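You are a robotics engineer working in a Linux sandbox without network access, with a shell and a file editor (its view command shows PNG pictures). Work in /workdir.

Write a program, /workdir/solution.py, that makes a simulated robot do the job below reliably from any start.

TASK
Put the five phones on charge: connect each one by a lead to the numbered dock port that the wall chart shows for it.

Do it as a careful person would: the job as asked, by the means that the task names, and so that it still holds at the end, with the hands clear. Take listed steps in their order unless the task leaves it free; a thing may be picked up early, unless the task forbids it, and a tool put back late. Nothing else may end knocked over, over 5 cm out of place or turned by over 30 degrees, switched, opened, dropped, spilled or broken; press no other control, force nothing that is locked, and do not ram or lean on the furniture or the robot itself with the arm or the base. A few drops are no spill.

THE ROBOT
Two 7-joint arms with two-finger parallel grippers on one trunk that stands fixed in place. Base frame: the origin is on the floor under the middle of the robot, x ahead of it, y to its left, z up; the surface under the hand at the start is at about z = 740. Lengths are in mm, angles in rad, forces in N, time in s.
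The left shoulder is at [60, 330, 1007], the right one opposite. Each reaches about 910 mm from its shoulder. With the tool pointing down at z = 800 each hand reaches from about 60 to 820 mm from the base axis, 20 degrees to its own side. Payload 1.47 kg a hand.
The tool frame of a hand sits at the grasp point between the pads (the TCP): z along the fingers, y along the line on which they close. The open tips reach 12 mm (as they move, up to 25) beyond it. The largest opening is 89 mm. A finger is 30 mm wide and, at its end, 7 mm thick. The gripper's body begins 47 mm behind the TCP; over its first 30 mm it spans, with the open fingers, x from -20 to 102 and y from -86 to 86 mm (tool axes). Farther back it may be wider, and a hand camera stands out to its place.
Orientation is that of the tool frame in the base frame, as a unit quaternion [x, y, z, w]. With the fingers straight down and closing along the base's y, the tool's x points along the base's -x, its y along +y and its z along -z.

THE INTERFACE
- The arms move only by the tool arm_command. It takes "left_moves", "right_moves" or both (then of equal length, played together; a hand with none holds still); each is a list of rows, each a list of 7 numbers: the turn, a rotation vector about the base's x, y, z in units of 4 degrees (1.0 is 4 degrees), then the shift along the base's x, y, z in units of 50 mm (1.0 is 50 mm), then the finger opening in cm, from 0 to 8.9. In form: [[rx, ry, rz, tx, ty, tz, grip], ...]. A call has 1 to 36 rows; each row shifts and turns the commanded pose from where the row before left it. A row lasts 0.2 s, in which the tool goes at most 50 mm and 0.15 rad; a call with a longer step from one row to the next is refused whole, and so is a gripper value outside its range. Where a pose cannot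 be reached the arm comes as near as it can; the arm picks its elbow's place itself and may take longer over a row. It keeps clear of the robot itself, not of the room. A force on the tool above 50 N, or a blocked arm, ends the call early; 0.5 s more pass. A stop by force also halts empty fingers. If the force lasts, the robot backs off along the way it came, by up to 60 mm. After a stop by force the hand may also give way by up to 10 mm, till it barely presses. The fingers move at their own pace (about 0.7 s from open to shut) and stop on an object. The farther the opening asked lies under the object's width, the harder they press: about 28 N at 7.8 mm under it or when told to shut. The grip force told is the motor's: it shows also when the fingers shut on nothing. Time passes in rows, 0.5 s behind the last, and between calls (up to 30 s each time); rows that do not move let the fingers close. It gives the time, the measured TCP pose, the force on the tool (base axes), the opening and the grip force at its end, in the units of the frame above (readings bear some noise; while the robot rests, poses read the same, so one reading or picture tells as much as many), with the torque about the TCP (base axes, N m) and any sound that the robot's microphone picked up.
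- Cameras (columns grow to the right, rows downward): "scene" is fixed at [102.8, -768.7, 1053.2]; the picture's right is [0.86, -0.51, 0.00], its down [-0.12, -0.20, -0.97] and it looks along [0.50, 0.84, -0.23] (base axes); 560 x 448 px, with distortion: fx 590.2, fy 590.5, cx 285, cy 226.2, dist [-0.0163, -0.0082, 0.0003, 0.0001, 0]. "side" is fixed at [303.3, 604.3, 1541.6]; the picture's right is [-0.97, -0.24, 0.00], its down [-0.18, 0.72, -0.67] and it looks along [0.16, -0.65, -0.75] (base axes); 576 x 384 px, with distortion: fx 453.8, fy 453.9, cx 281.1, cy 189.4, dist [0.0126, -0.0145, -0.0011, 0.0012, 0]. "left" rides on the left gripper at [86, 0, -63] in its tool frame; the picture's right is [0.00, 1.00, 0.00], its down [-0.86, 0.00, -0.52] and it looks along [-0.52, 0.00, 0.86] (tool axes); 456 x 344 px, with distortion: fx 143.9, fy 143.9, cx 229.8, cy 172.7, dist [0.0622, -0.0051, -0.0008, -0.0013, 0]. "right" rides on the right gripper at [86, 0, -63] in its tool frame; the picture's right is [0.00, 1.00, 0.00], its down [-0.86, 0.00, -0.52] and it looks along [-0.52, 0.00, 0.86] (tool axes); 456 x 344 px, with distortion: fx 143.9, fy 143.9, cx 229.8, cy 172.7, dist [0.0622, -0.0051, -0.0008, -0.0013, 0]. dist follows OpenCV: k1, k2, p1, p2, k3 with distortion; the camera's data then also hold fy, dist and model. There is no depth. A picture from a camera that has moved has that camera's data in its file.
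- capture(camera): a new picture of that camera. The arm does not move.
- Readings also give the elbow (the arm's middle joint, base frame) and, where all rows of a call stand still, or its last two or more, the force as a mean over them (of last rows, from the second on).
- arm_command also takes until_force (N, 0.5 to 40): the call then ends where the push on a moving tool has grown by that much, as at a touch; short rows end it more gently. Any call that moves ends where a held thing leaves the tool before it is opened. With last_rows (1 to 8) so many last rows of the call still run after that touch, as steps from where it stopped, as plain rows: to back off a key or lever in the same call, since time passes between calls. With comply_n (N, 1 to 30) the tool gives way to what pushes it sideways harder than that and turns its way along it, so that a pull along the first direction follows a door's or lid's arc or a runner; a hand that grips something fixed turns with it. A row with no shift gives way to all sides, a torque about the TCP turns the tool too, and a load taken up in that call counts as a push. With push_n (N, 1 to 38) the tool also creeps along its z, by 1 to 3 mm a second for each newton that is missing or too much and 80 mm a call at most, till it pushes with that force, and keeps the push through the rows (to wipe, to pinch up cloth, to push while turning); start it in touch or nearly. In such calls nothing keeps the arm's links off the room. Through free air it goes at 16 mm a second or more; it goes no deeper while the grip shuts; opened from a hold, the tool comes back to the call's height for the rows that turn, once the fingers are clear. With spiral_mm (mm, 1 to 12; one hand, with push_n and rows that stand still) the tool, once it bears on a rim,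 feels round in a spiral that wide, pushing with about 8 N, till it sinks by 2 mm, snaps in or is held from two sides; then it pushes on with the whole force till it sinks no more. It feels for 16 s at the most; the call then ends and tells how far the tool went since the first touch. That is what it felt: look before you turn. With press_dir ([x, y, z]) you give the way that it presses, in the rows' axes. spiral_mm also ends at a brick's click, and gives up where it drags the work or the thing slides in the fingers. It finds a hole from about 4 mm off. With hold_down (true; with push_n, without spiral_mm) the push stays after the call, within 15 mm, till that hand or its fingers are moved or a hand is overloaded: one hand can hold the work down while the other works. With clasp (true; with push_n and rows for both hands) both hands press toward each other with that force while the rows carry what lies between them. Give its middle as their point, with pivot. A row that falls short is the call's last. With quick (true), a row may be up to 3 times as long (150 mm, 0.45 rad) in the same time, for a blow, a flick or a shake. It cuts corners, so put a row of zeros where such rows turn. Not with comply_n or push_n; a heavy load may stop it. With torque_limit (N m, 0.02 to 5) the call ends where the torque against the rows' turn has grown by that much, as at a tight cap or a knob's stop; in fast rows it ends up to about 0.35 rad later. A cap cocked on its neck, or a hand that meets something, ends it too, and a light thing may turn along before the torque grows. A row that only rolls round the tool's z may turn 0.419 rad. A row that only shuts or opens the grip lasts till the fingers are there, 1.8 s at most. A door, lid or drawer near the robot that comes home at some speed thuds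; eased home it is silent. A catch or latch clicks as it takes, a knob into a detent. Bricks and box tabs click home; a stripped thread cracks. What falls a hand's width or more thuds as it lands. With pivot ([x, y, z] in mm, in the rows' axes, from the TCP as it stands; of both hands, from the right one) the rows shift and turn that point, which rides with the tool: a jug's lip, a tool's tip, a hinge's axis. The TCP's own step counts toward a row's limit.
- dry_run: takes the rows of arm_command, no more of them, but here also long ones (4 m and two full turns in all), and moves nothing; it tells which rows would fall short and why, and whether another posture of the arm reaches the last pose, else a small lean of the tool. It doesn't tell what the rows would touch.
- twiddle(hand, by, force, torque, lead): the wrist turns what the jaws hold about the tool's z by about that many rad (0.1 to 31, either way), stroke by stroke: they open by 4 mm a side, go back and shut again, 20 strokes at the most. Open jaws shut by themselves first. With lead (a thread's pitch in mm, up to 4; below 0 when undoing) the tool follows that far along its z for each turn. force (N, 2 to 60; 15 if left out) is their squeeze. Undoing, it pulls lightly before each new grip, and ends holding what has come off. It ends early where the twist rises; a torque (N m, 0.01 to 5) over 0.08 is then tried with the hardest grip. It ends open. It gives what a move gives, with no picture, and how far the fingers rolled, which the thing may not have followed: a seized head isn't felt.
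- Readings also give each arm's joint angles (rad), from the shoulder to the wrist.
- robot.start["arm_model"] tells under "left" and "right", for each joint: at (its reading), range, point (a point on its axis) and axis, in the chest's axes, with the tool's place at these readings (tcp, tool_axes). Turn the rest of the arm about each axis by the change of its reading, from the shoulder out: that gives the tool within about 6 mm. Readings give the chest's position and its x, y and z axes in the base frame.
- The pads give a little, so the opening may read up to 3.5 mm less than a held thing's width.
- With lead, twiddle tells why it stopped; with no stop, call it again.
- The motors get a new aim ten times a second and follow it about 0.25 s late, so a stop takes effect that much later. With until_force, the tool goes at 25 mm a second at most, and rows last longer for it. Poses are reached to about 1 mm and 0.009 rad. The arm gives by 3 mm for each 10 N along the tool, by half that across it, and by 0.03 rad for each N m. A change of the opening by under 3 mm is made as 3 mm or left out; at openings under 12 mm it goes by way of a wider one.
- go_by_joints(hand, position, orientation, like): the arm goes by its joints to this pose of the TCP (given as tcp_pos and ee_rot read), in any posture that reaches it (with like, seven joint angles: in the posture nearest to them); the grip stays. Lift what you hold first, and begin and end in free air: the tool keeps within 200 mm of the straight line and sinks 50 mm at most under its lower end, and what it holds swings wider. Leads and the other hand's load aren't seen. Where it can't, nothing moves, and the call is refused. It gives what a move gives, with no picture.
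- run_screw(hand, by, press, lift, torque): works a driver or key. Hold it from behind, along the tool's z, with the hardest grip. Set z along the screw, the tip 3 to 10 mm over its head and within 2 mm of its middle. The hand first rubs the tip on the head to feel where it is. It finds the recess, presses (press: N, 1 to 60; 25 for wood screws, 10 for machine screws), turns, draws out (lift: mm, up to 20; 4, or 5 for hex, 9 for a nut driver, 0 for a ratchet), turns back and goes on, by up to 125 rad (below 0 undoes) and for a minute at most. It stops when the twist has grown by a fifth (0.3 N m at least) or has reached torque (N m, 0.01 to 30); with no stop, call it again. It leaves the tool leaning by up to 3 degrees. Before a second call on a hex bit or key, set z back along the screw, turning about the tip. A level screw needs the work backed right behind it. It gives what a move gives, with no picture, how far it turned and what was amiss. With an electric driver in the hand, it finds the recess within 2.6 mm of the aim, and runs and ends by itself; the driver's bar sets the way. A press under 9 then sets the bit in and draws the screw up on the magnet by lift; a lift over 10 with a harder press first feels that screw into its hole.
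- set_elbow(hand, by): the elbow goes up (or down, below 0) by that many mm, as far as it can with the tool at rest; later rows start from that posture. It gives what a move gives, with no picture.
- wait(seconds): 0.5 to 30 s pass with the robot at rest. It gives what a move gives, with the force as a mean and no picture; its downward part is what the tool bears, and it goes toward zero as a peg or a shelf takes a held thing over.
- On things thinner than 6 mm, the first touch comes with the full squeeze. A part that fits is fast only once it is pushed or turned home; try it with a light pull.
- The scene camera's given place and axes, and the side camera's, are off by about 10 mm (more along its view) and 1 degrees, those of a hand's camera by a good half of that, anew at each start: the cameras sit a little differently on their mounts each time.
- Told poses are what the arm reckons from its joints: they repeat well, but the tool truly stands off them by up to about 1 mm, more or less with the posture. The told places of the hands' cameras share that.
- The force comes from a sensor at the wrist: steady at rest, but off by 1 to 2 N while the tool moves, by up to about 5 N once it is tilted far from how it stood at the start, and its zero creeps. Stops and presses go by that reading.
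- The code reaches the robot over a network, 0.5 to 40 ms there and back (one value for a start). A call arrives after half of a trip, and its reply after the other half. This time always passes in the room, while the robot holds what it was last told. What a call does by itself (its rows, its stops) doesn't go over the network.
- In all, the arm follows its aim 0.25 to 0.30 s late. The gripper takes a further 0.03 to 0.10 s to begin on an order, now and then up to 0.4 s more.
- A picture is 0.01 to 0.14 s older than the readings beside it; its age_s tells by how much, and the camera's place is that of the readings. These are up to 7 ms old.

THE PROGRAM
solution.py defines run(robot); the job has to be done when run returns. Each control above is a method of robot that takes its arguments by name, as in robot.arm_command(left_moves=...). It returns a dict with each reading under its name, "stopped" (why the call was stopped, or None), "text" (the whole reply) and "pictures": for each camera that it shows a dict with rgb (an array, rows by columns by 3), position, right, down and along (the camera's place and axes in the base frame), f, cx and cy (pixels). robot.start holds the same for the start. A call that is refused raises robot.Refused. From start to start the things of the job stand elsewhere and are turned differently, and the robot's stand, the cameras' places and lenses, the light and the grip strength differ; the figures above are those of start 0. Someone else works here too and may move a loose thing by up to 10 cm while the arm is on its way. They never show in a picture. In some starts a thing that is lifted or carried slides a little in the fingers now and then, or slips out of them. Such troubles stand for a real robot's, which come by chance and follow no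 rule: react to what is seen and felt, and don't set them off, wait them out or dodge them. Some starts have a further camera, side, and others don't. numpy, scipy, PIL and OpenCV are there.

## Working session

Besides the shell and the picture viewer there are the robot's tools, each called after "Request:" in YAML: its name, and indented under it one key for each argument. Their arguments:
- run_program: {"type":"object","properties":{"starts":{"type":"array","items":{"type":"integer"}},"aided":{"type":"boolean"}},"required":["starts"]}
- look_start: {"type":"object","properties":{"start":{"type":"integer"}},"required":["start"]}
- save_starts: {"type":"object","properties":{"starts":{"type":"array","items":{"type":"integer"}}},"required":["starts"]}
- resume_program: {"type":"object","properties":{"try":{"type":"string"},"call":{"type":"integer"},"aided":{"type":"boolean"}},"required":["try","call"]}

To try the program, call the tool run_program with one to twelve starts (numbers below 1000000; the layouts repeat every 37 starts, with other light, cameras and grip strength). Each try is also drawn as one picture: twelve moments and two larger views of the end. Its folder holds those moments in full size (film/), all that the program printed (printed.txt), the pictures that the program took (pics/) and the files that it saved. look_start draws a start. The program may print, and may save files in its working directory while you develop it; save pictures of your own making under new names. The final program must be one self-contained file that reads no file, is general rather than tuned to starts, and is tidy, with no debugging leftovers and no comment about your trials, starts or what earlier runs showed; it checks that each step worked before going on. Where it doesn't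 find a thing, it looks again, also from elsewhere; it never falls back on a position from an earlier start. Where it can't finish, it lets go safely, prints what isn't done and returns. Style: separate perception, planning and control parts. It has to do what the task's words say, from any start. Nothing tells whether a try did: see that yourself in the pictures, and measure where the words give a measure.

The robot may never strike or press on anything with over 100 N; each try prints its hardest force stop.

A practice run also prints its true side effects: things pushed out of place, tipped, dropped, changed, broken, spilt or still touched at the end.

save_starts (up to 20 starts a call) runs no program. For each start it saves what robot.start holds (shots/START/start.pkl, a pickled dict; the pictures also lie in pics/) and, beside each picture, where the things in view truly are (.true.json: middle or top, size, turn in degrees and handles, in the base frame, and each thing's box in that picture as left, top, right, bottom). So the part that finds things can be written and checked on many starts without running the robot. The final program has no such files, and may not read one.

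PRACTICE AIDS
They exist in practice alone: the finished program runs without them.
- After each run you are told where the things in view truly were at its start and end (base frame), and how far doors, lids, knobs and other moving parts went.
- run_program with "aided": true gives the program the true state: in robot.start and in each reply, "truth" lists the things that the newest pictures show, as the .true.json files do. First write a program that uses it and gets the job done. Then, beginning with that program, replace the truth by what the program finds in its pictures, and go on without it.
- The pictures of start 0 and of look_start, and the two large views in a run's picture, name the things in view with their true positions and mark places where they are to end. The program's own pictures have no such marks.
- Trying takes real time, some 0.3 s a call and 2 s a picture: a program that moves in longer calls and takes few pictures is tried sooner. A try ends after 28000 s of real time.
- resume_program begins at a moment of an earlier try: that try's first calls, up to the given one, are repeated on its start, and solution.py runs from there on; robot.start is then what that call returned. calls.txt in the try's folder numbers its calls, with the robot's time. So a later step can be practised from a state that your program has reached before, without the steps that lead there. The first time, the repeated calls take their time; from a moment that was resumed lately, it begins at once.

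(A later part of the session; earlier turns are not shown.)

```bash
cd /workdir && ls && wc -l src/*.py && diff -rq src src_047; diff -rq src src_044
```

```text
__pycache__
cam.py
data.py
dev
e1.py
ed.py
explib.py
fit1.py
lay.py
main.py
mk.py
ok.py
pics
pr.sh
runs
rv.py
sh.py
shots
sm.py
solution.py
src
src_028
src_029
src_037
src_038
src_042
src_044
src_047
src_orderW
src_phones_first
src_pre_comb
src_pre_hook
src_pre_stack
start0
t_burn.py
t_burn2.py
t_burn3.py
t_burn4.py
t_cal.py
t_chart.py
t_close.py
t_comb.py
t_crop.py
t_cross.py
t_depth.py
t_depth2.py
t_ev.py
t_hold.py
t_joint.py
t_lay.py
t_pitch.py
t_pl.py
t_plan.py
t_plug.py
t_post.py
t_push.py
t_reg.py
t_seq.py
t_sh.py
t_sheet.py
t_sheet2.py
t_skew.py
t_tk.py
t_top.py
t_trace.py
t_under.py
tmp
tools.py
   17 src/00_head.py
   65 src/10_things.py
  113 src/20_geometry.py
   81 src/30_view.py
  122 src/35_dock.py
  115 src/40_chart.py
  411 src/45_plugs.py
  430 src/50_plan.py
  272 src/60_control.py
  400 src/70_job.py
 2026 total
Files src/45_plugs.py and src_044/45_plugs.py differ
Files src/50_plan.py and src_044/50_plan.py differ
Files src/60_control.py and src_044/60_control.py differ
Files src/70_job.py and src_044/70_job.py differ
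```

```bash
cd /workdir && cat src/50_plan.py
```

```text
# ======================================================================================
# Planning
# ======================================================================================

FINGER_GAP = 3.2            # between each open finger and the plug
CROWDED = 15.0              # mm^2 of other things in the fingers' way
WAITING_X = -72.0           # how far before the dock a plug is laid down
DRAWN_BACK_X = -125.0       # and how far if another plug needs the port before it
LANE_REACH = 38.0           # how far to either side of its socket a cord gets in the fingers' way
SPARE_ROOM = 16.0           # the leftmost lead waits this much further out, which leaves its neighbour room
ASTRAY = 14.0               # a plug this far from its lane is moved
LAGGING = 24.0              # and so is one this far behind its place, where other leads' loops come to stand
ELBOW_ROOM = 24.0           # that a plug keeps from its neighbours and their cords
LONG_SPAN = 200.0           # a cord between sockets this far apart runs over the waiting plugs
MOST_TURN = 100.0           # of a held plug, at one go
MOST_SKEW = 5.0             # of a plug in its socket
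PATIENCE = 2                # setbacks after which other plugs get their turn


@dataclass(eq=False)
class Task:
    """One plug, the socket that it has to go into, and the lane (its y) where it waits till then.

    `under` holds the leads that lie on top of its lead. `checked` tells that it was seen to be home.
    """
    lead: Lead
    kind: PlugKind
    socket: np.ndarray
    socket_name: str
    lane: float
    under: set = field(default_factory=set)
    plug: Plug = None
    joined: bool = False
    checked: bool = False
    shifts: int = 0
    setbacks: int = 0

    @property
    def seated_place(self):
        """Where the plug's middle is when it is home."""
        return self.socket + [self.kind.travel - self.kind.tip, 0, 0]

    @property
    def lost(self):
        return not self.joined and self.plug is None

    def __str__(self):
        return f"{self.lead.name} lead's {self.kind.name} plug into {self.socket_name}"


def plan_tasks(bays, port_of, plugs):
    """Give each phone the nearest lead that fits its socket, and make a task of each plug."""
    cost = np.zeros((BAYS, BAYS))
    for (row, lead), (column, bay) in product(enumerate(LEADS), enumerate(bays)):
        ys = [plug.centre[1] for plug in plugs if plug.lead is lead]
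        cost[row, column] = (1e6 * abs(bay.socket_width - lead.phone_plug.tip_width)
                             + ((np.mean(ys) - PHONE_Y[column]) ** 2 if ys else 0.0))
    tasks = []
    for lead, bay in zip(LEADS, linear_sum_assignment(cost)[1]):
        phone = np.array([PHONE_FACE_X, PHONE_Y[bay], PHONE_SOCKET_Z])
        port = np.array([0.0, PORT_Y[port_of[bay]], PORT_Z])
        lane = phone[1] + (SPARE_ROOM if bay == 0 else 0.0)
        tasks += [Task(lead, lead.phone_plug, phone, f"phone {bay + 1} from the left", lane),
                  Task(lead, WIDE, port, f"port {port_of[bay] + 1}", lane + PITCH / 2)]
    for task in tasks:
        task.plug = next((plug for plug in plugs if plug.lead is task.lead and plug.kind is task.kind), None)
    return tasks


@dataclass
class Hold:
    """A place to shut the fingers: on a plug, or on its cord.

    With a run-in, the fingers come down at its first pose and push other cords away as they slide along it.
    """
    pose: Pose          # on the table under the TCP, with x towards the plug's tip
    width: float
    on_plug: bool = True
    run_in: tuple = ()
    crowding: float = 0.0       # how much of other things lies where the fingers come down (mm^2)

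    @property
    def clean(self):
        return self.on_plug and self.crowding < CROWDED

    @property
    def opening(self):
        return max(self.width + 2 * FINGER_GAP, 13.0)

    @property
    def entry(self):
        return self.way[0]

    @property
    def way(self):
        return [replace(self, pose=pose, run_in=()) for pose in (*self.run_in, self.pose)]

    def hand(self, flip=0.0, roll=0.0):
        """The hand there, with the finger ends on the table. A flip of 180 has it facing back."""
        return self.pose @ Pose(FINGER_LENGTH * UP, hand_axes(flip, 0, roll))

    def footprint(self):
        """Points of the table that have to be clear for the fingers to take nothing else."""
        half = np.array([FINGER_WIDTH / 2 + 2, self.opening / 2 + FINGER_THICKNESS + 1])
        return self.pose.outer(plane_grid([*-half, 0], [0, 1, 0], [1, 0, 0], 2 * half[::-1] + 1, 1.0))


def plug_hold(plug):
    return Hold(plug.pose @ level_pose(plug.kind.grip, 0, 0, 0), plug.width)


def cord_holds(cord):
    """Holds along a traced cord, from the plug outwards."""
    holds = []
    for middle in range(4, len(cord) - 3):
        chord = cord[middle - 3] - cord[middle + 3]
        place = cord[middle - 3:middle + 4].mean(axis=0)
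        holds.append(Hold(level_pose(*place[:2], 0, np.degrees(np.arctan2(chord[1], chord[0]))), CORD_WIDTH, False))
    return holds


def hits_fixture(hold, tasks):
    """Whether the fingers, on their way down, would meet the dock or a plug in its socket."""
    y = np.arange(-280.0, 320.0, 4.0)
    solid = [np.c_[0 * y, y, 0 * y + PHONE_SOCKET_Z + 7]]
    for task in tasks:
        if task.joined:
            x = np.arange(-48.0, 0.0, 3.0)
            half = np.where(x > -28, task.kind.width, RELIEF_WIDTH) / 2
            solid += [task.socket + np.c_[x, side * half, 0 * x + task.kind.height / 2] for side in (1, -1)]
    along, across, height = np.abs(hold.pose.inner(np.concatenate(solid))).T
    outline = hold.opening / 2 + np.interp(height, *FINGER_PROFILE)
    return bool(((along < FINGER_WIDTH / 2 + 2) & (across < outline + 1)).any())


def hits_bottle(hand, bottle, behind=CAMERA_IN_HAND[0]):
    """Whether a low hand, from its fingers back to its camera, comes too near these points of the spray bottle."""
    parts = hand.outer(np.linspace([0, 0, 0], [behind, 0, 0], 4))
    return bool((np.linalg.norm(bottle[:, None, :2] - parts[:, :2], axis=-1) < 42).any())


def run_ins(plug, tasks):
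    """The ways on which open fingers can slide to a plug: from ahead of it, and astride its cord."""
    hold = plug_hold(plug)
    ahead, behind = ([hold.pose @ level_pose(way * distance, 0, 0, 0) for distance in range(6, most, 6)]
                     for way, most in ((1, 55), (-1, 25)))
    ways = [] if hits_fixture(hold, tasks) else [()]
    for poses in (ahead, behind + [other.pose for other in cord_holds(plug.cord)]) if ways else ():
        for count, pose in enumerate(poses):
            if hits_fixture(replace(hold, pose=pose), tasks) or pose.axes[:, 0] @ hold.pose.axes[:, 0] < 0.4:
                break
            ways.append(tuple(poses[count::-2]))
    return ways


def choose_hold(patch, task, tasks):
    """The best hold on the plug, or else a free one on its cord, or None."""
    clutter = patch.clutter(task.plug) | ~patch.known
    holds = [replace(plug_hold(task.plug), run_in=run_in) for run_in in run_ins(task.plug, tasks)]
    holds += [hold for hold in cord_holds(task.plug.cord) if not hits_fixture(hold, tasks)]
    holds = [replace(hold, crowding=float(patch.sample(clutter, hold.entry.footprint(), outside=1.0).sum()))
             for hold in holds]

    def cost(hold):
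        far = np.linalg.norm(hold.entry.pose.origin - plug_hold(task.plug).pose.origin)
        if hold.clean:
            return far / 8 + hold.crowding / 2 if hold.run_in else 0.0
        return far / 8 + (45 + hold.crowding / 2 if hold.on_plug else 30 + hold.crowding)

    safe = [hold for hold in holds if hold.crowding < (4 if hold.on_plug else 1) * CROWDED]
    return min(safe if task.setbacks < PATIENCE else holds, key=cost, default=None)


def holds_alone(task, held_width):
    """Whether the fingers have shut on the plug and on no cord beside it, unless there has been no other way."""
    return -1.8 < held_width - task.plug.width < (task.kind.spare if task.setbacks <= PATIENCE else 1.8)


def mouth_pose(task, grip_height, roll=0.0):
    """The hand with the plug's tip just at its socket. It took the plug at a TCP height: flat, or on a bevel."""
    kind = task.kind
    offset = [kind.grip - kind.tip, 0, grip_height - (BEVEL_HEIGHT if roll else kind.height) / 2]
    return Pose(task.socket + turn("x", roll) @ offset, hand_axes(0, 0, roll))


def insertion_rolls(kind, held_width):
    """The rolls of the hand at which the held plug may be level. A twisted cord can keep a slim plug on a bevel."""
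    return (45.0, -45.0, 0.0) if kind is SLIM and held_width < BEVEL_WIDTH + 0.4 else (0.0,)


def release_roll(task, width):
    """The roll of the hand that makes a plug of this width, if it is on its edge, fall flat when let go."""
    on_edge = task.kind is not ROUND and abs(width - task.kind.height) < 2.2
    return on_edge * (40.0 if (task.shifts + task.setbacks) % 2 else -40.0)


def ready_to_connect(task, hold):
    """Whether the plug can go from this hold into its socket, without being laid down better first."""
    return (hold.clean and (not hold.run_in or task.shifts > 0)
            and not task.plug.on_edge and abs(task.plug.yaw) < MOST_TURN)


def sits_well(task, seen):
    """Whether a plug that is seen at its socket is straight and all the way in."""
    return task.seated_place[0] - seen.centre[0] < 0.75 * task.kind.travel and abs(seen.yaw) < MOST_SKEW


def partner(task, tasks):
    return next(other for other in tasks if other.lead is task.lead and other is not task)


def loose_others(task, tasks):
    return [other for other in tasks if other is not task and other.plug is not None]


def moved(plug, x, y, yaw):
    """The plug in a new place, with its cord running on to where it lay before."""
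    pose = level_pose(x, y, 0, yaw)
    cord = np.r_[pose.outer([[plug.kind.rear - RELIEF_LENGTH - 15, 0, 0]]), plug.cord[-1:]]
    return replace(plug, centre=pose.origin, yaw=yaw, on_edge=False, cord=cord)


def laid_at(plug, y, x=WAITING_X):
    """The plug lying in the lane at y, turned towards the dock as far as a wrist can at one go."""
    return moved(plug, x, y, plug.yaw - np.clip(plug.yaw, -MOST_TURN, MOST_TURN))


def carried(plug, hand_before, hand_after):
    """The plug after a hand has moved it."""
    pose = hand_after @ hand_before.inverse() @ plug.pose
    return moved(plug, *pose.origin[:2], float(np.degrees(np.arctan2(pose.axes[1, 0], pose.axes[0, 0]))))


def left_of(plug, other):
    """How far a plug lies to the left of another, judged beside the one that is further from the dock."""
    x = min(plug.centre[0], other.centre[0])
    return plug.y_at(x) - other.y_at(x)


def crossed(task, place, tasks):
    """The tasks whose loose plugs this one's passes on its way to a place."""
    return [other for other in loose_others(task, tasks)
            if left_of(task.plug, other.plug) * left_of(place, other.plug) < 0]


def squeeze(task, place, tasks):
    """By how much a place for the plug falls short of the room and the side that it should have of each other.

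    The plugs have to end in the order of their lanes. But a lead can't be lifted over
    one that lies on top of it: the two would be wound round each other. Nor does a wide
    plug pass over its lead's other end, which would tilt it on its way up to the phone.
    """
    short = [0.0]
    for other in loose_others(task, tasks):
        stays = other.lead in task.under or other.lead is task.lead and task.kind is WIDE
        side = left_of(task.plug, other.plug) if stays else task.lane - other.lane
        short.append(max(ELBOW_ROOM - np.sign(side) * left_of(place, other.plug), 0.0))
    return float(np.linalg.norm(short))


def carry_height(task, start_y, place, tasks):
    """How high to lift a plug on its way to a place, to clear loose plugs and the cords of joined ones."""
    low, high = sorted((start_y, place.centre[1]))
    return max([45.0 if crossed(task, place, tasks) else 18.0]
               + [other.socket[2] + 12 for other in tasks if other.joined and low + 20 < other.socket[1] < high - 20])


def free_place(patch, task, wish, tasks, dragged):
    """The place nearest to the wished one where the fingers will find the plug free.

    A plug that is dragged doesn't get over other cords, so its own has to lie clear of them there.
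    """
    clutter = patch.clutter(task.plug)
    room = cv2.distanceTransform(np.uint8(~clutter), cv2.DIST_L2, 5) * patch.step
    others = without_specks(clutter & (patch.evidence[task.lead] < 0), 40 / patch.step ** 2)
    trail = plane_grid([-95, -9, 0], [0, 1, 0], [1, 0, 0], (20, 80), 2.0)

    def cost(place):
        clear = patch.sample(room, plug_hold(place).footprint()[::3, ::3], outside=10.0)
        fouled = patch.sample(others, place.pose.outer(trail)).mean() if dragged else 0.0
        short = 0.0 if dragged else squeeze(task, place, tasks) / ELBOW_ROOM
        return (np.linalg.norm((place.centre - wish.centre) * [0.6, 1, 0]) / 10 + 80 * fouled + 8 * short * (1 + short)
                + np.interp(clear.min(), [0, 10], [7, 0]) + 15 * np.interp(clear, [0, 6], [1, 0]).mean())

    xs = np.arange(max(wish.centre[0] - 60, DRAWN_BACK_X - 40), wish.centre[0] + 11, 10)
    return min((laid_at(task.plug, wish.centre[1] + dy, x) for x, dy in product(xs, range(-48, 49, 4))), key=cost)


def others_between(task, one_y, other_y, tasks):
    """The tasks, besides this one, whose loose plugs lie between two places along the dock."""
    low, high = sorted((one_y, other_y))
    return [other for other in loose_others(task, tasks) if low < other.plug.centre[1] < high]


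def span(task, tasks):
    """From where to where along the dock the lead will run."""
    return sorted((task.socket[1], partner(task, tasks).socket[1]))


def has_to_wait(task, tasks):
    """Whether this is a wide plug whose lead would stretch across loose plugs, or wind round a loose lead."""
    low, high = span(task, tasks)
    passed = [other for other in loose_others(task, tasks)
              if other.kind is WIDE and (other.lane - task.lane) * (task.socket[1] - other.lane) > 0]
    return task.kind is WIDE and (any(other.lead in task.under for other in passed)
                                  or high - low > LONG_SPAN and bool(others_between(task, low, high, tasks)))


def blockers(task, tasks):
    """The tasks whose loose plugs this one's cord would bury behind its socket, or that kept it from being taken."""
    def in_the_way(other):
        x, y, _ = other.plug.centre
        buried = abs(y - task.socket[1]) < LANE_REACH and x > (WAITING_X + DRAWN_BACK_X) / 2
        crowds = np.linalg.norm(evenly(other.plug.line, 3.0) - task.plug.centre, axis=1).min() < ELBOW_ROOM + 4
        return buried or crowds and task.setbacks > other.setbacks

    return list(filter(in_the_way, loose_others(task, tasks)))


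def waiting_place(task, tasks, due=None):
    """The plug lying in its lane, drawn back if another plug gets that lane's port first."""
    earlier = [other for other in tasks
               if other is not task and (other.joined or other is due or has_to_wait(task, tasks))]
    taken = any(abs(other.socket[1] - task.lane) < LANE_REACH for other in earlier)
    return laid_at(task.plug, task.lane, DRAWN_BACK_X if taken else WAITING_X)


def next_to_spread(tasks):
    """The next task to lay nearer to its lane and the place for its plug, or None twice.

    First come the moves that set two plugs in the right order, then those that get all the way.
    """
    moves = []
    for task in tasks:
        if task.plug is None or task.shifts + task.setbacks > PATIENCE + 1:
            continue
        goal = waiting_place(task, tasks)

        def off(place):
            return np.linalg.norm((place.centre - goal.centre) * [0.25, 1, 0])

        def cost(place):
            return off(place) + squeeze(task, place, tasks) ** 2 / 4

        place = goal
        if squeeze(task, goal, tasks) > 0:
            low, high = sorted((task.plug.centre[1], task.lane))
            places = product(np.arange(low - PITCH, high + PITCH, 4), np.linspace(WAITING_X, DRAWN_BACK_X, 3))
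            place = min((laid_at(task.plug, y, x) for y, x in places), key=cost)
        sorts = bool(crossed(task, place, tasks)) and squeeze(task, place, tasks) < ELBOW_ROOM / 3
        there = off(place) < ASTRAY
        astray = off(task.plug) > ASTRAY or there and place.centre[0] - task.plug.centre[0] > LAGGING
        if sorts or astray and cost(task.plug) - cost(place) > ASTRAY - there * ASTRAY:
            moves.append(((not (sorts or there), task.setbacks, not sorts, cost(place) - cost(task.plug)), task, place))
    return min(moves, key=lambda move: move[0], default=(None,) * 3)[1:]


def leads_on(lead, crossings):
    """The leads that lie on top of this one. That is mostly told by the crossings near the plugs."""
    def weight(upper, lower):
        return sum(crossing.sure * 0.5 ** (min(crossing.depth.values()) / 50) for crossing in crossings
                   if crossing.upper is upper and crossing.lower is lower)

    return {other for other in LEADS if weight(other, lead) - weight(lead, other) > 0.04}


def comb(row, crossings):
    """How to undo the crossings of two leads, whose tasks are in the order of their plugs: a cost, and the swaps.

    If two neighbouring plugs have the same first crossing, it goes when the upper one is lifted over the lower.
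    """
    def first(task):
        return min(crossings, key=lambda crossing: crossing.depth.get((task.lead, task.kind), np.inf))

    if all(crossing.top for crossing in crossings):
        return 0.0 if row[0].lead is row[1].lead else np.inf, []
    ways = [(np.inf, [])]
    for index, (left, right) in enumerate(zip(row, row[1:])):
        one = first(left)
        if one is first(right) and {left.lead, right.lead} == {one.upper, one.lower}:
            swap = (left, right) if one.upper is left.lead and one.top is not right.kind else (right, left)
            cost, later = comb([*row[:index], right, left, *row[index + 2:]],
                               [rest for rest in crossings if rest is not one])
            cost += sum(one.depth[task.lead, task.kind] for task in swap)
            ways.append((cost, later[1:] if later[:1] == [swap] else [swap] + later))
    return min(ways, key=lambda way: (way[0] == np.inf, len(way[1]), way[0]))


def hooked_pairs(tasks, crossings):
    """For each two neighbouring leads that are hooked into each other, the swaps that free them."""
    row = sorted((task for task in tasks if task.plug is not None), key=lambda task: -task.plug.centre[1])
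    hooked = {}
    for four in (row[first:first + 4] for first in range(len(row) - 3)):
        pair = frozenset(task.lead for task in four)
        shared = [crossing for crossing in crossings if {crossing.upper, crossing.lower} <= pair]
        uppers = {crossing.upper for crossing in shared if crossing.sure > 0.5 and not crossing.top}
        if len(pair) == 2 and uppers == pair:
            cost, swaps = comb(four, shared)
            if swaps and cost < np.inf:
                hooked[pair] = swaps
    return hooked


def next_step(tasks):
    """The next task, and the place to lay its plug at (None if it is to go into its socket).

    The wide plugs go in from right to left, each straight from its lane: one that is laid down
    beyond its own cord won't lie flat. The phones that a lead runs past get their plugs before.
    """
    def trouble(task):
        return max(end.setbacks for end in (task, partner(task, tasks)) if not end.joined) // (PATIENCE + 1)

    def rank(task):
        return trouble(task), task.kind is not WIDE, has_to_wait(task, tasks), task.lane

    def step_towards(due):
        low, high = span(due, tasks)
        for task in loose if due.kind is WIDE else ():
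            if task.kind is not WIDE and low <= task.socket[1] <= high and trouble(task) <= trouble(due):
                return step_towards(task)
        for task in sorted(blockers(due, tasks), key=rank):
            if task.kind is due.kind and rank(task)[:3] <= rank(due)[:3] and not blockers(task, tasks):
                return step_towards(task)
            if max(task.shifts, task.setbacks) <= PATIENCE:
                return task, waiting_place(task, tasks, due)
        return due, None

    loose = sorted((task for task in tasks if task.plug is not None), key=rank)
    return step_towards(loose[0]) if loose else (None, None)
```

```bash
cd /workdir && cat src/70_job.py
```

```text
# ======================================================================================
# The job
# ======================================================================================

class GiveUp(Exception):
    """The job can't be carried on."""


class Job:
    DOCK_LOOKS = ((420, 60, 190), (340, 0, 230), (500, 160, 210), (460, -60, 170))
    LABEL_LOOKS = ((-110, 70, 135, 0, 30), (-45, 170, 95, 0, 22), (-55, 20, 90, 30, 22),
                   (-55, 110, 90, -30, 22), (-70, 90, 120, 0, 0))
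    CHART_LOOKS = ((70, 20, 345, 55), (30, 60, 330, 60), (80, 90, 380, 50))
    SURVEY_ROWS = ((-40, (215, 75, -65, -205)), (-130, (290, 150, 10, -130, -260)), (15, (285, 145, 5, -135, -250)))
    BACK_ROW = (-160, (215, 75, -65, -205))
    AIMS = ((0, 0), (0, 1.4), (1.4, 0.7), (-1.4, 0.7), (0, 2.8), (0, -1.4), (2.8, 0), (-2.8, 0))
    SWAP_MOVES = ((0, -0.3, -55), (1, 0.2, -110), (0, 0.9, -55))    # which plug, how far across, and its x
    MOST_HOOKS = 6
    MOST_STEPS = 36

    def __init__(self, robot):
        self.arms = Arms(robot)
        self.bays = self.port_of = None
        self.tasks = []
        self.doubted = []
        self.bottle = np.zeros((0, 3))

    @property
    def plugs(self):
        return [task.plug for task in self.tasks if task.plug is not None]

    # ---- getting to know the bench

    def find_dock(self):
        arm = self.arms.left
        for x, y, z in self.DOCK_LOOKS:
            self.arms.bring(arm, Pose([x, y, z], hand_axes(0, 35)), opening=24)
            dock, _ = search_dock(arm.look(), level_pose(x + 130, 0, 0, 0), (150, 240), np.arange(-12, 13, 3), 3.0)
            for _ in range(3):
                self.arms.bring(arm, dock @ Pose([-125, 0, 165], hand_axes(0, 35)))
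                before, (dock, contrast) = dock, search_dock(arm.look(), dock, (40, 130), np.arange(-4, 5), 2.0)
                if contrast > 0.3 and np.linalg.norm(dock.origin - before.origin) < 50:
                    return arm.frame @ dock
        raise GiveUp("the dock wasn't found")

    def calibrate_arm(self, arm):
        """Tie the arm and its camera to the dock. Returns the views of the labels."""
        for spread in (0, 25, -25):
            views = []
            for x, y, z, yaw, tilt in self.LABEL_LOOKS + ((-95, 100, 85, 0, -25),):
                pose = Pose([x - abs(spread) / 2, arm.sign * y + spread, z], hand_axes(arm.sign * yaw, tilt))
                arm.move(pose, rest=1) if views else self.arms.bring(arm, pose, opening=24)
                views.append(arm.look())
            frame, mount, misfit = calibrate(views[:-1], views[-1], arm.frame)
            if misfit < 0.45:
                arm.work_in(frame)
                arm.mount = mount
                return [view.place(frame, mount) for view in views[:-1]]
        raise GiveUp(f"the {arm.side} camera couldn't be tied to the dock")

    def read_assignment(self, label_views):
        """The bays, and for each phone the bay of its port."""
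        arm = self.arms.right
        for x, y, z, tilt in self.CHART_LOOKS:
            self.arms.bring(arm, Pose([x, -y, z], hand_axes(0, tilt)))
            bays, columns = read_bays(label_views), read_chart(arm.look())
            port_of = bays and columns and match_chart(bays, columns)
            if port_of:
                return bays, port_of
        raise GiveUp("the chart couldn't be matched to the dock")

    def lay_flat(self, view, low, high, step):
        hidden = [joined_plug_corners(task.kind, task.socket) for task in self.tasks if task.joined]
        patch = TablePatch(view, low, high, step, hidden)
        self.bottle = np.r_[self.bottle, patch.bottle]
        return patch

    def in_passing(self, things, y_of):
        """Things along the dock, in the order that takes the fewest changes of arm."""
        busy = self.arms.busy
        return sorted(things, key=lambda thing: (y_of(thing) * busy.sign < 0, abs(y_of(thing) - busy.aim.origin[1])))

    def survey(self, x, ys):
        """Look the table over from above a row of places along the dock."""
        patches = []
        for y in self.in_passing(ys, float):
            arm = self.arms.left if y > 0 else self.arms.right
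            if self.arms.bring(arm, Pose([x, y, 135], hand_axes(0, -15))):
                patches.append(self.lay_flat(arm.look(), (-280, y - 150), (0, y + 150), 0.8))
        return patches

    def locate(self, patches, lead):
        """The lead's loose plugs by kind, as far as the patches show them."""
        loose = {task.kind: task.plug for task in self.tasks if task.lead is lead and not task.joined}
        others = [task.plug.centre for task in self.tasks if task.lead is not lead and task.plug is not None]
        return locate_ends(patches, lead, loose, self.doubted + others)

    def update_plugs(self, patches):
        for lead in LEADS:
            found = self.locate(patches, lead)
            for task in self.tasks:
                if task.lead is lead:
                    task.plug = found.get(task.kind)

    def search(self):
        """Find the loose plugs anew, and look from further places while any is missing. Returns the patches."""
        patches = []
        for row in self.SURVEY_ROWS:
            patches += self.survey(*row)
            self.update_plugs(patches)
            if not any(task.lost for task in self.tasks):
                break
        return patches

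    def study_tangle(self, patches):
        """Note which leads lie on which. Returns their crossings."""
        crossings = find_crossings(patches + self.survey(*self.BACK_ROW), self.plugs)
        for task in self.tasks:
            task.under = leads_on(task.lead, crossings)
        return crossings

    def prepare(self):
        dock = self.find_dock()
        label_views = []
        for arm in self.arms:
            arm.work_in(dock)
            label_views += self.calibrate_arm(arm)
            dock = arm.frame
        self.bays, self.port_of = self.read_assignment(label_views)
        patches = self.survey(*self.SURVEY_ROWS[0])
        plugs = [plug for lead in LEADS
                 for plug in locate_ends(patches, lead, {WIDE: None, lead.phone_plug: None}).values()]
        self.tasks = plan_tasks(self.bays, self.port_of, plugs)
        self.update_plugs(patches)
        self.study_tangle(self.search() if any(task.lost for task in self.tasks) else patches)

    # ---- handling one plug

    def inspect(self, task):
        """Look straight down at the plug, and measure it and its neighbours anew. Returns the patch, or None."""
        for _ in range(3):
            expected = task.plug
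            yaw = float(np.clip(wrap(2 * expected.yaw) / 2, -40, 40))
            over = Pose(expected.centre + 45 * heading(yaw) + 105 * UP, hand_axes(yaw, -12))
            if hits_bottle(over, self.bottle, behind=0):
                over = over.shifted(60 * UP)
            arm = self.arms.best_for(over, mouth_pose(task, FINGER_LENGTH)) or self.arms.best_for(over)
            if arm is None or not self.arms.bring(arm, over, opening=plug_hold(expected).opening):
                return None
            patch = self.lay_flat(arm.look(), expected.centre[:2] - [130, 140], expected.centre[:2] + [130, 140], 0.5)
            near = [other for other in loose_others(task, self.tasks)
                    if abs(other.plug.centre[1] - expected.centre[1]) < 125]
            found = {lead: self.locate([patch], lead) for lead in {other.lead for other in (task, *near)}}
            if task.kind not in found[task.lead]:
                self.doubted.append(expected.centre)
                return None
            task.plug = measure_plug(patch, found[task.lead][task.kind])
            for other in near:
                seen = found[other.lead].get(other.kind)
                if seen is not None and seen.fit > 0.5:
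                    other.plug = seen
            if np.linalg.norm(task.plug.centre - expected.centre) < 12:
                return patch
        return None

    def grip(self, arm, hold, flip=0.0):
        """Shut the fingers at a hold, unless they stand on more than a cord. Returns how high they stand."""
        if not self.arms.bring(arm, hold.entry.hand(flip).at_height(Arms.CLEAR_HEIGHT), opening=hold.opening):
            return np.inf
        rest = feel_table(arm)
        if hold.run_in and rest < 7.0:
            arm.move(*(part.hand(flip).at_height(arm.aim.origin[2]) for part in hold.way[1:]), step=4, until_force=6)
            rest = rest if rest < 1.8 else feel_table(arm)
        if rest < CORD_WIDTH + 0.8:
            arm.set_opening(0)
        return rest

    def insert(self, arm, task, mouth):
        """Carry the held plug to its socket and push it home. Tells whether it went in."""
        near = mouth.shifted([-14, 0, 0])
        if not arm.move(arm.aim.at_height(88), mouth.shifted([-30, 0, 0]).at_height(88), near,
                        step=5, rest=1, until_force=12):
            return False
        for dy, dz in self.AIMS:
            if arm.width < task.kind.width - 4:
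                return False
            outcome = push_home(arm, mouth.shifted([0, dy, dz]), task.kind)
            if outcome != "rim":
                break
        if outcome == "stuck":
            outcome = push_again(arm, mouth, task.kind)
        if outcome in ("home", "stuck"):
            return True
        arm.move(near, step=5)
        return False

    def connect(self, arm, task, hold, fallback):
        """Take the plug and put it into its socket, or else lay it at a place. Tells whether it went in."""
        rest = self.grip(arm, hold)
        taken = arm.pose
        if rest < 1.8 and holds_alone(task, arm.width):
            mouths = [mouth_pose(task, taken.origin[2], roll) for roll in insertion_rolls(task.kind, arm.width)]
            task.joined = any(arm.width > 2 and self.insert(arm, task, mouth) for mouth in mouths)
        if task.joined or arm.opening > 0 or arm.width < 2:
            let_go(arm)
        else:
            hand = plug_hold(fallback).hand(roll=release_roll(task, arm.width))
            lift = carry_height(task, arm.aim.origin[1], fallback, self.tasks)
            task.plug = carried(task.plug, taken, lay_down(arm, hand, lift))
        if task.joined:
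            task.plug, self.doubted = None, []
        return task.joined

    def relay(self, task, hold, place):
        """Move the plug to another place on the table. Tells whether it was lifted there, and alone."""
        goal = replace(hold, pose=place.pose @ task.plug.pose.inverse() @ hold.pose)
        roll = release_roll(task, hold.width) if hold.clean else 0.0
        for flip in (0.0, 180.0):
            hands = hold.entry.hand(flip), hold.hand(flip), goal.hand(flip, roll)
            arm = self.arms.best_for(*hands)
            if arm is None or any(hits_bottle(hand, self.bottle) for hand in hands):
                continue
            self.grip(arm, hold, flip)
            if arm.opening > 0 or arm.width < 1:
                let_go(arm)
                return False
            lifted = hold.on_plug and holds_alone(task, arm.width)
            lift = carry_height(task, arm.aim.origin[1], place, self.tasks) if lifted else 0.0
            for other in crossed(task, place, self.tasks) if lifted else ():
                other.under |= {task.lead} - {other.lead}
            task.plug = carried(task.plug, arm.pose, lay_down(arm, hands[2], lift))
            task.shifts += lifted
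            return lifted
        return False

    def take_step(self, task, place):
        """Connect the plug, or lay it at a place. Tells whether all went as planned."""
        patch = self.inspect(task)
        if patch is None:
            return False
        if place is None and next_step(self.tasks)[0] is not task:
            return True
        plug, hold = task.plug, choose_hold(patch, task, self.tasks)
        if hold is None:
            return False
        x, y, _ = (place or waiting_place(task, self.tasks)).centre
        if not hold.clean:
            x = np.clip(plug.centre[0] - 15, DRAWN_BACK_X, WAITING_X)
            y = np.clip(y, plug.centre[1] - 40, plug.centre[1] + 40)
        goal = free_place(patch, task, laid_at(plug, y, x), self.tasks, dragged=not hold.clean)
        if place is not None and not plug.on_edge and np.linalg.norm(goal.centre - plug.centre) < 8:
            task.shifts += 1
            return True
        if place is None and ready_to_connect(task, hold) and not hits_bottle(hold.entry.hand(), self.bottle):
            arm = self.arms.best_for(hold.entry.hand(), hold.hand(), mouth_pose(task, FINGER_LENGTH))
            if arm is not None:
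                return self.connect(arm, task, hold, goal)
        return self.relay(task, hold, goal)

    def attempt(self, task, place):
        """Take a step, and look the table over if it didn't go as planned. Tells whether it did."""
        done = self.take_step(task, place)
        task.setbacks += not done
        if not done or task.joined and any(other.lost for other in self.tasks):
            self.search()
        return done

    def spread_out(self):
        """Lay each plug in its own lane. Returns the patches that show them there."""
        patches = []
        while True:
            task, place = next_to_spread(self.tasks)
            if task is not None:
                self.attempt(task, place)
                patches = []
            elif not patches:
                patches = self.search()
            else:
                break
        for task in self.tasks:
            task.shifts = task.setbacks = 0
        return patches

    def swap(self, upper, lower):
        """Make two neighbouring plugs change lanes, the upper passing over the lower. Tells whether they did."""
        start, end = upper.lane, lower.lane
        for task in (upper, lower):
            task.under -= {upper.lead, lower.lead}
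        for which, share, x in self.SWAP_MOVES:
            task = (upper, lower)[which]
            task.lane = start + share * (end - start)
            tries = (self.attempt(task, laid_at(task.plug, task.lane, x)) for _ in range(3) if task.plug is not None)
            if not any(tries):
                return False
        upper.lane, lower.lane = end, start
        return lower.plug is not None and left_of(upper.plug, lower.plug) * (end - start) > 0

    def unhook(self, swaps):
        """Free two leads of each other. They may change places by that, so the phones are shared out anew."""
        for upper, lower in swaps:
            if not self.swap(upper, lower):
                break
        under = {(task.lead, task.kind): task.under for task in self.tasks}
        self.tasks = plan_tasks(self.bays, self.port_of, self.plugs)
        for task in self.tasks:
            task.under = under[task.lead, task.kind]

    def sort_leads(self):
        """Lay the leads side by side, each before its phone and free of the others."""
        tried = []
        while True:
            crossings = self.study_tangle(self.spread_out())
            hooked = hooked_pairs(self.tasks, crossings)
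            pair = min(hooked, key=tried.count, default=None)
            if pair is None or tried.count(pair) > PATIENCE or len(tried) == self.MOST_HOOKS:
                return
            tried.append(pair)
            self.unhook(hooked[pair])

    # ---- checking the work

    def look_at_joint(self, task):
        """The plug as it is seen at its socket, or None if it doesn't show there."""
        for x, aside in ((55, 0), (40, 30), (40, -30)):
            over = Pose([x, task.socket[1] + aside, 110], hand_axes(0, -12))
            arm = self.arms.best_for(over)
            if arm is not None and self.arms.bring(arm, over):
                seen = measure_joint(arm.look(), task.lead, task.kind, task.seated_place)
                if seen is not None:
                    return seen
        return None

    def press_in(self, task, seen):
        """Feel for a plug at its socket, set it straight and push it in. Tells whether it was there."""
        mouth = mouth_pose(task, FINGER_LENGTH + 1.5)
        hold = plug_hold(seen or Plug(task.lead, task.kind, task.seated_place, 0.0))
        hand = hold.hand().at_height(mouth.origin[2])
        arm = self.arms.best_for(hand)
        if arm is None or not self.arms.bring(arm, hand.at_height(105), opening=hold.opening):
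            return False
        if arm.move(hand, step=4, until_force=4):
            arm.set_opening(0)
        there = abs(arm.width - task.kind.width) < 1.8
        if there:
            arm.move(Pose([hand.origin[0], *mouth.origin[1:]], mouth.axes), step=1, until_force=20, pressing=True)
            arm.move(mouth.shifted([task.kind.travel + 14, 0, 0]), step=0.8, until_force=26, pressing=True)
            ease(arm, mouth.axes)
        let_go(arm)
        return there

    def check_joints(self):
        """Tells whether every plug is home. Those that stand out are pressed in, those that have left are sought."""
        for arm in self.arms:
            arm.heard_pop = False
        for task in self.in_passing([task for task in self.tasks if task.joined], lambda task: task.socket[1]):
            seen = self.look_at_joint(task)
            task.checked = seen is not None and sits_well(task, seen)
            if not task.checked:
                task.joined = self.press_in(task, seen) or seen is not None
        if any(task.lost for task in self.tasks):
            self.search()
        return all(task.checked for task in self.tasks)

    def connect_all(self):
        rounds = 0
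        for _ in range(self.MOST_STEPS):
            if any(arm.heard_pop for arm in self.arms):
                self.check_joints()
            task, place = next_step(self.tasks)
            if task is not None:
                self.attempt(task, place)
            elif rounds == 3 or self.check_joints():
                return
            else:
                rounds += 1
        self.check_joints()

    def finish(self):
        """Lay down whatever a hand still holds, take both hands clear, and say what isn't done."""
        for arm in self.arms:
            if arm.opening == 0:
                lay_down(arm, arm.aim, 0.0)
            self.arms.park(arm)
        for task in self.tasks:
            if not task.checked:
                print(f"Not seen to be home: {task}." if task.joined else f"Not done: {task}.")
        if not self.tasks:
            print("Not done: no phone is on charge.")


def run(robot):
    job = Job(robot)
    try:
        job.prepare()
        job.sort_leads()
        job.connect_all()
    except Exception as reason:  # whatever stops the work, the hands have to end empty and clear
        print(f"Stopped: {reason!r}")
    job.finish()
```

```bash
cd /workdir && ls runs | tail -15; ls runs/047_start439* | head -30; diff src_044/45_plugs.py src/45_plugs.py; diff src_044/50_plan.py src/50_plan.py; diff src_044/70_job.py src/70_job.py
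```

```text
045_start402
045_start439
046_start328
047_start334
047_start335
047_start336
047_start337
047_start338
047_start339
047_start340
047_start341
047_start342
047_start344
047_start439
047_start476
calls.txt
film
film.png
log.txt
pics
printed.txt
shot_001_left_find_dock.pkl
shot_002_left_find_dock.pkl
shot_003_left_calibrate_arm.pkl
shot_004_left_calibrate_arm.pkl
shot_005_left_calibrate_arm.pkl
shot_006_left_calibrate_arm.pkl
shot_007_left_calibrate_arm.pkl
shot_008_left_calibrate_arm.pkl
shot_009_right_calibrate_arm.pkl
shot_010_right_calibrate_arm.pkl
shot_011_right_calibrate_arm.pkl
shot_012_right_calibrate_arm.pkl
shot_013_right_calibrate_arm.pkl
shot_014_right_calibrate_arm.pkl
shot_015_right_read_assignment.pkl
shot_016_right_survey.pkl
shot_017_right_survey.pkl
shot_018_left_survey.pkl
shot_019_left_survey.pkl
shot_020_left_survey.pkl
shot_021_left_survey.pkl
shot_022_right_survey.pkl
shot_023_right_survey.pkl
shot_024_left_inspect.pkl
287,288c287,291
< def with_cord(table, plug, length=150.0, step=4.0):
<     """The plug with points along its cord, from the relief on as far as it is seen on a map of the table."""
---
> def with_cord(table, plug, length=150.0, spent=None, step=4.0):
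>     """The plug with points along its cord, from the relief on as far as it is seen on a map of the table.
> 
>     `spent` holds points along another part of the cord, which doesn't count.
>     """
289a293,295
>     if spent is not None:
>         likeness = likeness.copy()
>         cv2.polylines(likeness, [np.int32(table.cell(spent).round())], False, 0, round(5 / table.step))
311a318,326
> def self_contact(line):
>     """Where a traced lead touches itself: the two indices, and the four ways that it runs from there. Or None."""
>     gap = np.linalg.norm(line[:, None] - line, axis=-1)
>     gap[np.tril_indices(len(line), 160)] = np.inf
>     i, j = np.unravel_index(gap.argmin(), gap.shape)
>     ways = line[np.clip([i - 50, i + 50, j - 50, j + 50], 0, len(line) - 1)] - line[[i, i, j, j]]
>     return (i, j, ways) if gap[i, j] < CORD_WIDTH else None
> 
> 
313,314c328,334
<     """Points along a lead, half a millimetre apart, from one of its plugs to the other."""
<     halves = [evenly(with_cord(mosaic, plug, 0.62 * CORD_LENGTH).line, 1.0) for plug in ends]
---
>     """Points along a lead, half a millimetre apart, from one of its plugs to the other.
> 
>     It is traced from both. Where the two traces meet on the way, each strand is taken to run straight on.
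>     """
>     first = with_cord(mosaic, ends[0], 0.62 * CORD_LENGTH)
>     second = with_cord(mosaic, ends[1], 0.62 * CORD_LENGTH, evenly(first.line, 1.0)[:round(0.38 * LEAD_LENGTH)])
>     halves = [evenly(plug.line, 1.0) for plug in (first, second)]
318c338,344
<     return evenly(np.r_[halves[0][:out + 1], halves[1][back::-1]], 0.5)
---
>     line = evenly(np.r_[halves[0][:out + 1], halves[1][back::-1]], 0.5)
>     contact = self_contact(line)
>     if contact:
>         i, j, (a, b, c, d) = contact
>         if a @ c + b @ d < a @ b + c @ d:
>             line[i:j] = line[i:j][::-1]
>     return line
323c349
<     """A place where one lead lies on another."""
---
>     """A place where one lead lies on another, or on itself."""
326,327c352,354
<     sure: float         # how plain it is which one is on top, up to 1
<     depth: dict         # how far along the cord it is from each plug, by the plug's lead and kind
---
>     sure: float             # how plain it is which one is on top, up to 1
>     depth: dict             # how far along the cord it is from each plug, by the plug's lead and kind
>     top: PlugKind = None    # where a lead lies on itself, the plug of the upper strand
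352a380,403
> def strand_height(patches, lead, line, index):
>     """How high a traced cord lies to either side of a point: the height at which the patches agree on it."""
>     near = np.clip(index + np.r_[-44:-14:3, 15:45:3], 2, len(line) - 3)
>     across = np.cross(UP, line[near + 2] - line[near - 2]) / 2
>     heights, offsets = np.arange(-4, 20, 0.5), np.arange(-6, 6.1, 0.5)
>     points = line[near] + offsets[:, None, None] * across + heights[:, None, None, None] * UP
>     agreement = sum(patch.sample(patch.traces[lead], patch.cast(points).reshape(len(heights), -1, 3))
>                     for patch in patches)
>     return heights[agreement.reshape(points.shape[:3]).sum(axis=2).max(axis=1).argmax()]
> 
> 
> def cross_itself(patches, lead, line):
>     """Where a traced lead crosses itself, if it does. Only their heights tell the two strands apart."""
>     contact = self_contact(line)
>     if contact is None:
>         return []
>     i, j, (a, b, c, d) = contact
>     if np.cross(b - a, c) @ np.cross(b - a, d) > 0:
>         return []
>     over = strand_height(patches, lead, line, i) - strand_height(patches, lead, line, j)
>     depth = {(lead, WIDE): i / 2, (lead, lead.phone_plug): (len(line) - j) / 2}
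>     return [Crossing(lead, lead, min(abs(over) / CORD_WIDTH, 1.0), depth, WIDE if over > 0 else lead.phone_plug)]
> 
> 
359c410,411
<     return [crossing for pair in combinations(lines.items(), 2) for crossing in cross_leads(mosaic, dict(pair))]
---
>     return ([crossing for pair in combinations(lines.items(), 2) for crossing in cross_leads(mosaic, dict(pair))]
>             + [crossing for lead, line in lines.items() for crossing in cross_itself(patches, lead, line)])
251c251,252
<     one that lies on top of it: the two would be wound round each other.
---
>     one that lies on top of it: the two would be wound round each other. Nor does a wide
>     plug pass over its lead's other end, which would tilt it on its way up to the phone.
255c256,257
<         side = left_of(task.plug, other.plug) if other.lead in task.under else task.lane - other.lane
---
>         stays = other.lead in task.under or other.lead is task.lead and task.kind is WIDE
>         side = left_of(task.plug, other.plug) if stays else task.lane - other.lane
371c373,376
<     if not crossings:
---
>     def first(task):
>         return min(crossings, key=lambda crossing: crossing.depth.get((task.lead, task.kind), np.inf))
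> 
>     if all(crossing.top for crossing in crossings):
375,377c380,382
<         one, two = (min(crossings, key=lambda crossing: crossing.depth[task.lead, task.kind]) for task in (left, right))
<         if one is two and left.lead is not right.lead:
<             swap = (left, right) if one.upper is left.lead else (right, left)
---
>         one = first(left)
>         if one is first(right) and {left.lead, right.lead} == {one.upper, one.lower}:
>             swap = (left, right) if one.upper is left.lead and one.top is not right.kind else (right, left)
391,392c396,398
<         shared = [crossing for crossing in crossings if {crossing.upper, crossing.lower} == pair]
<         if len({crossing.upper for crossing in shared if crossing.sure > 0.5}) == 2:
---
>         shared = [crossing for crossing in crossings if {crossing.upper, crossing.lower} <= pair]
>         uppers = {crossing.upper for crossing in shared if crossing.sure > 0.5 and not crossing.top}
>         if len(pair) == 2 and uppers == pair:
191,193c191,196
<         if outcome != "home":
<             arm.move(near, step=5)
<         return outcome == "home"
---
>         if outcome == "stuck":
>             outcome = push_again(arm, mouth, task.kind)
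>         if outcome in ("home", "stuck"):
>             return True
>         arm.move(near, step=5)
>         return False
```

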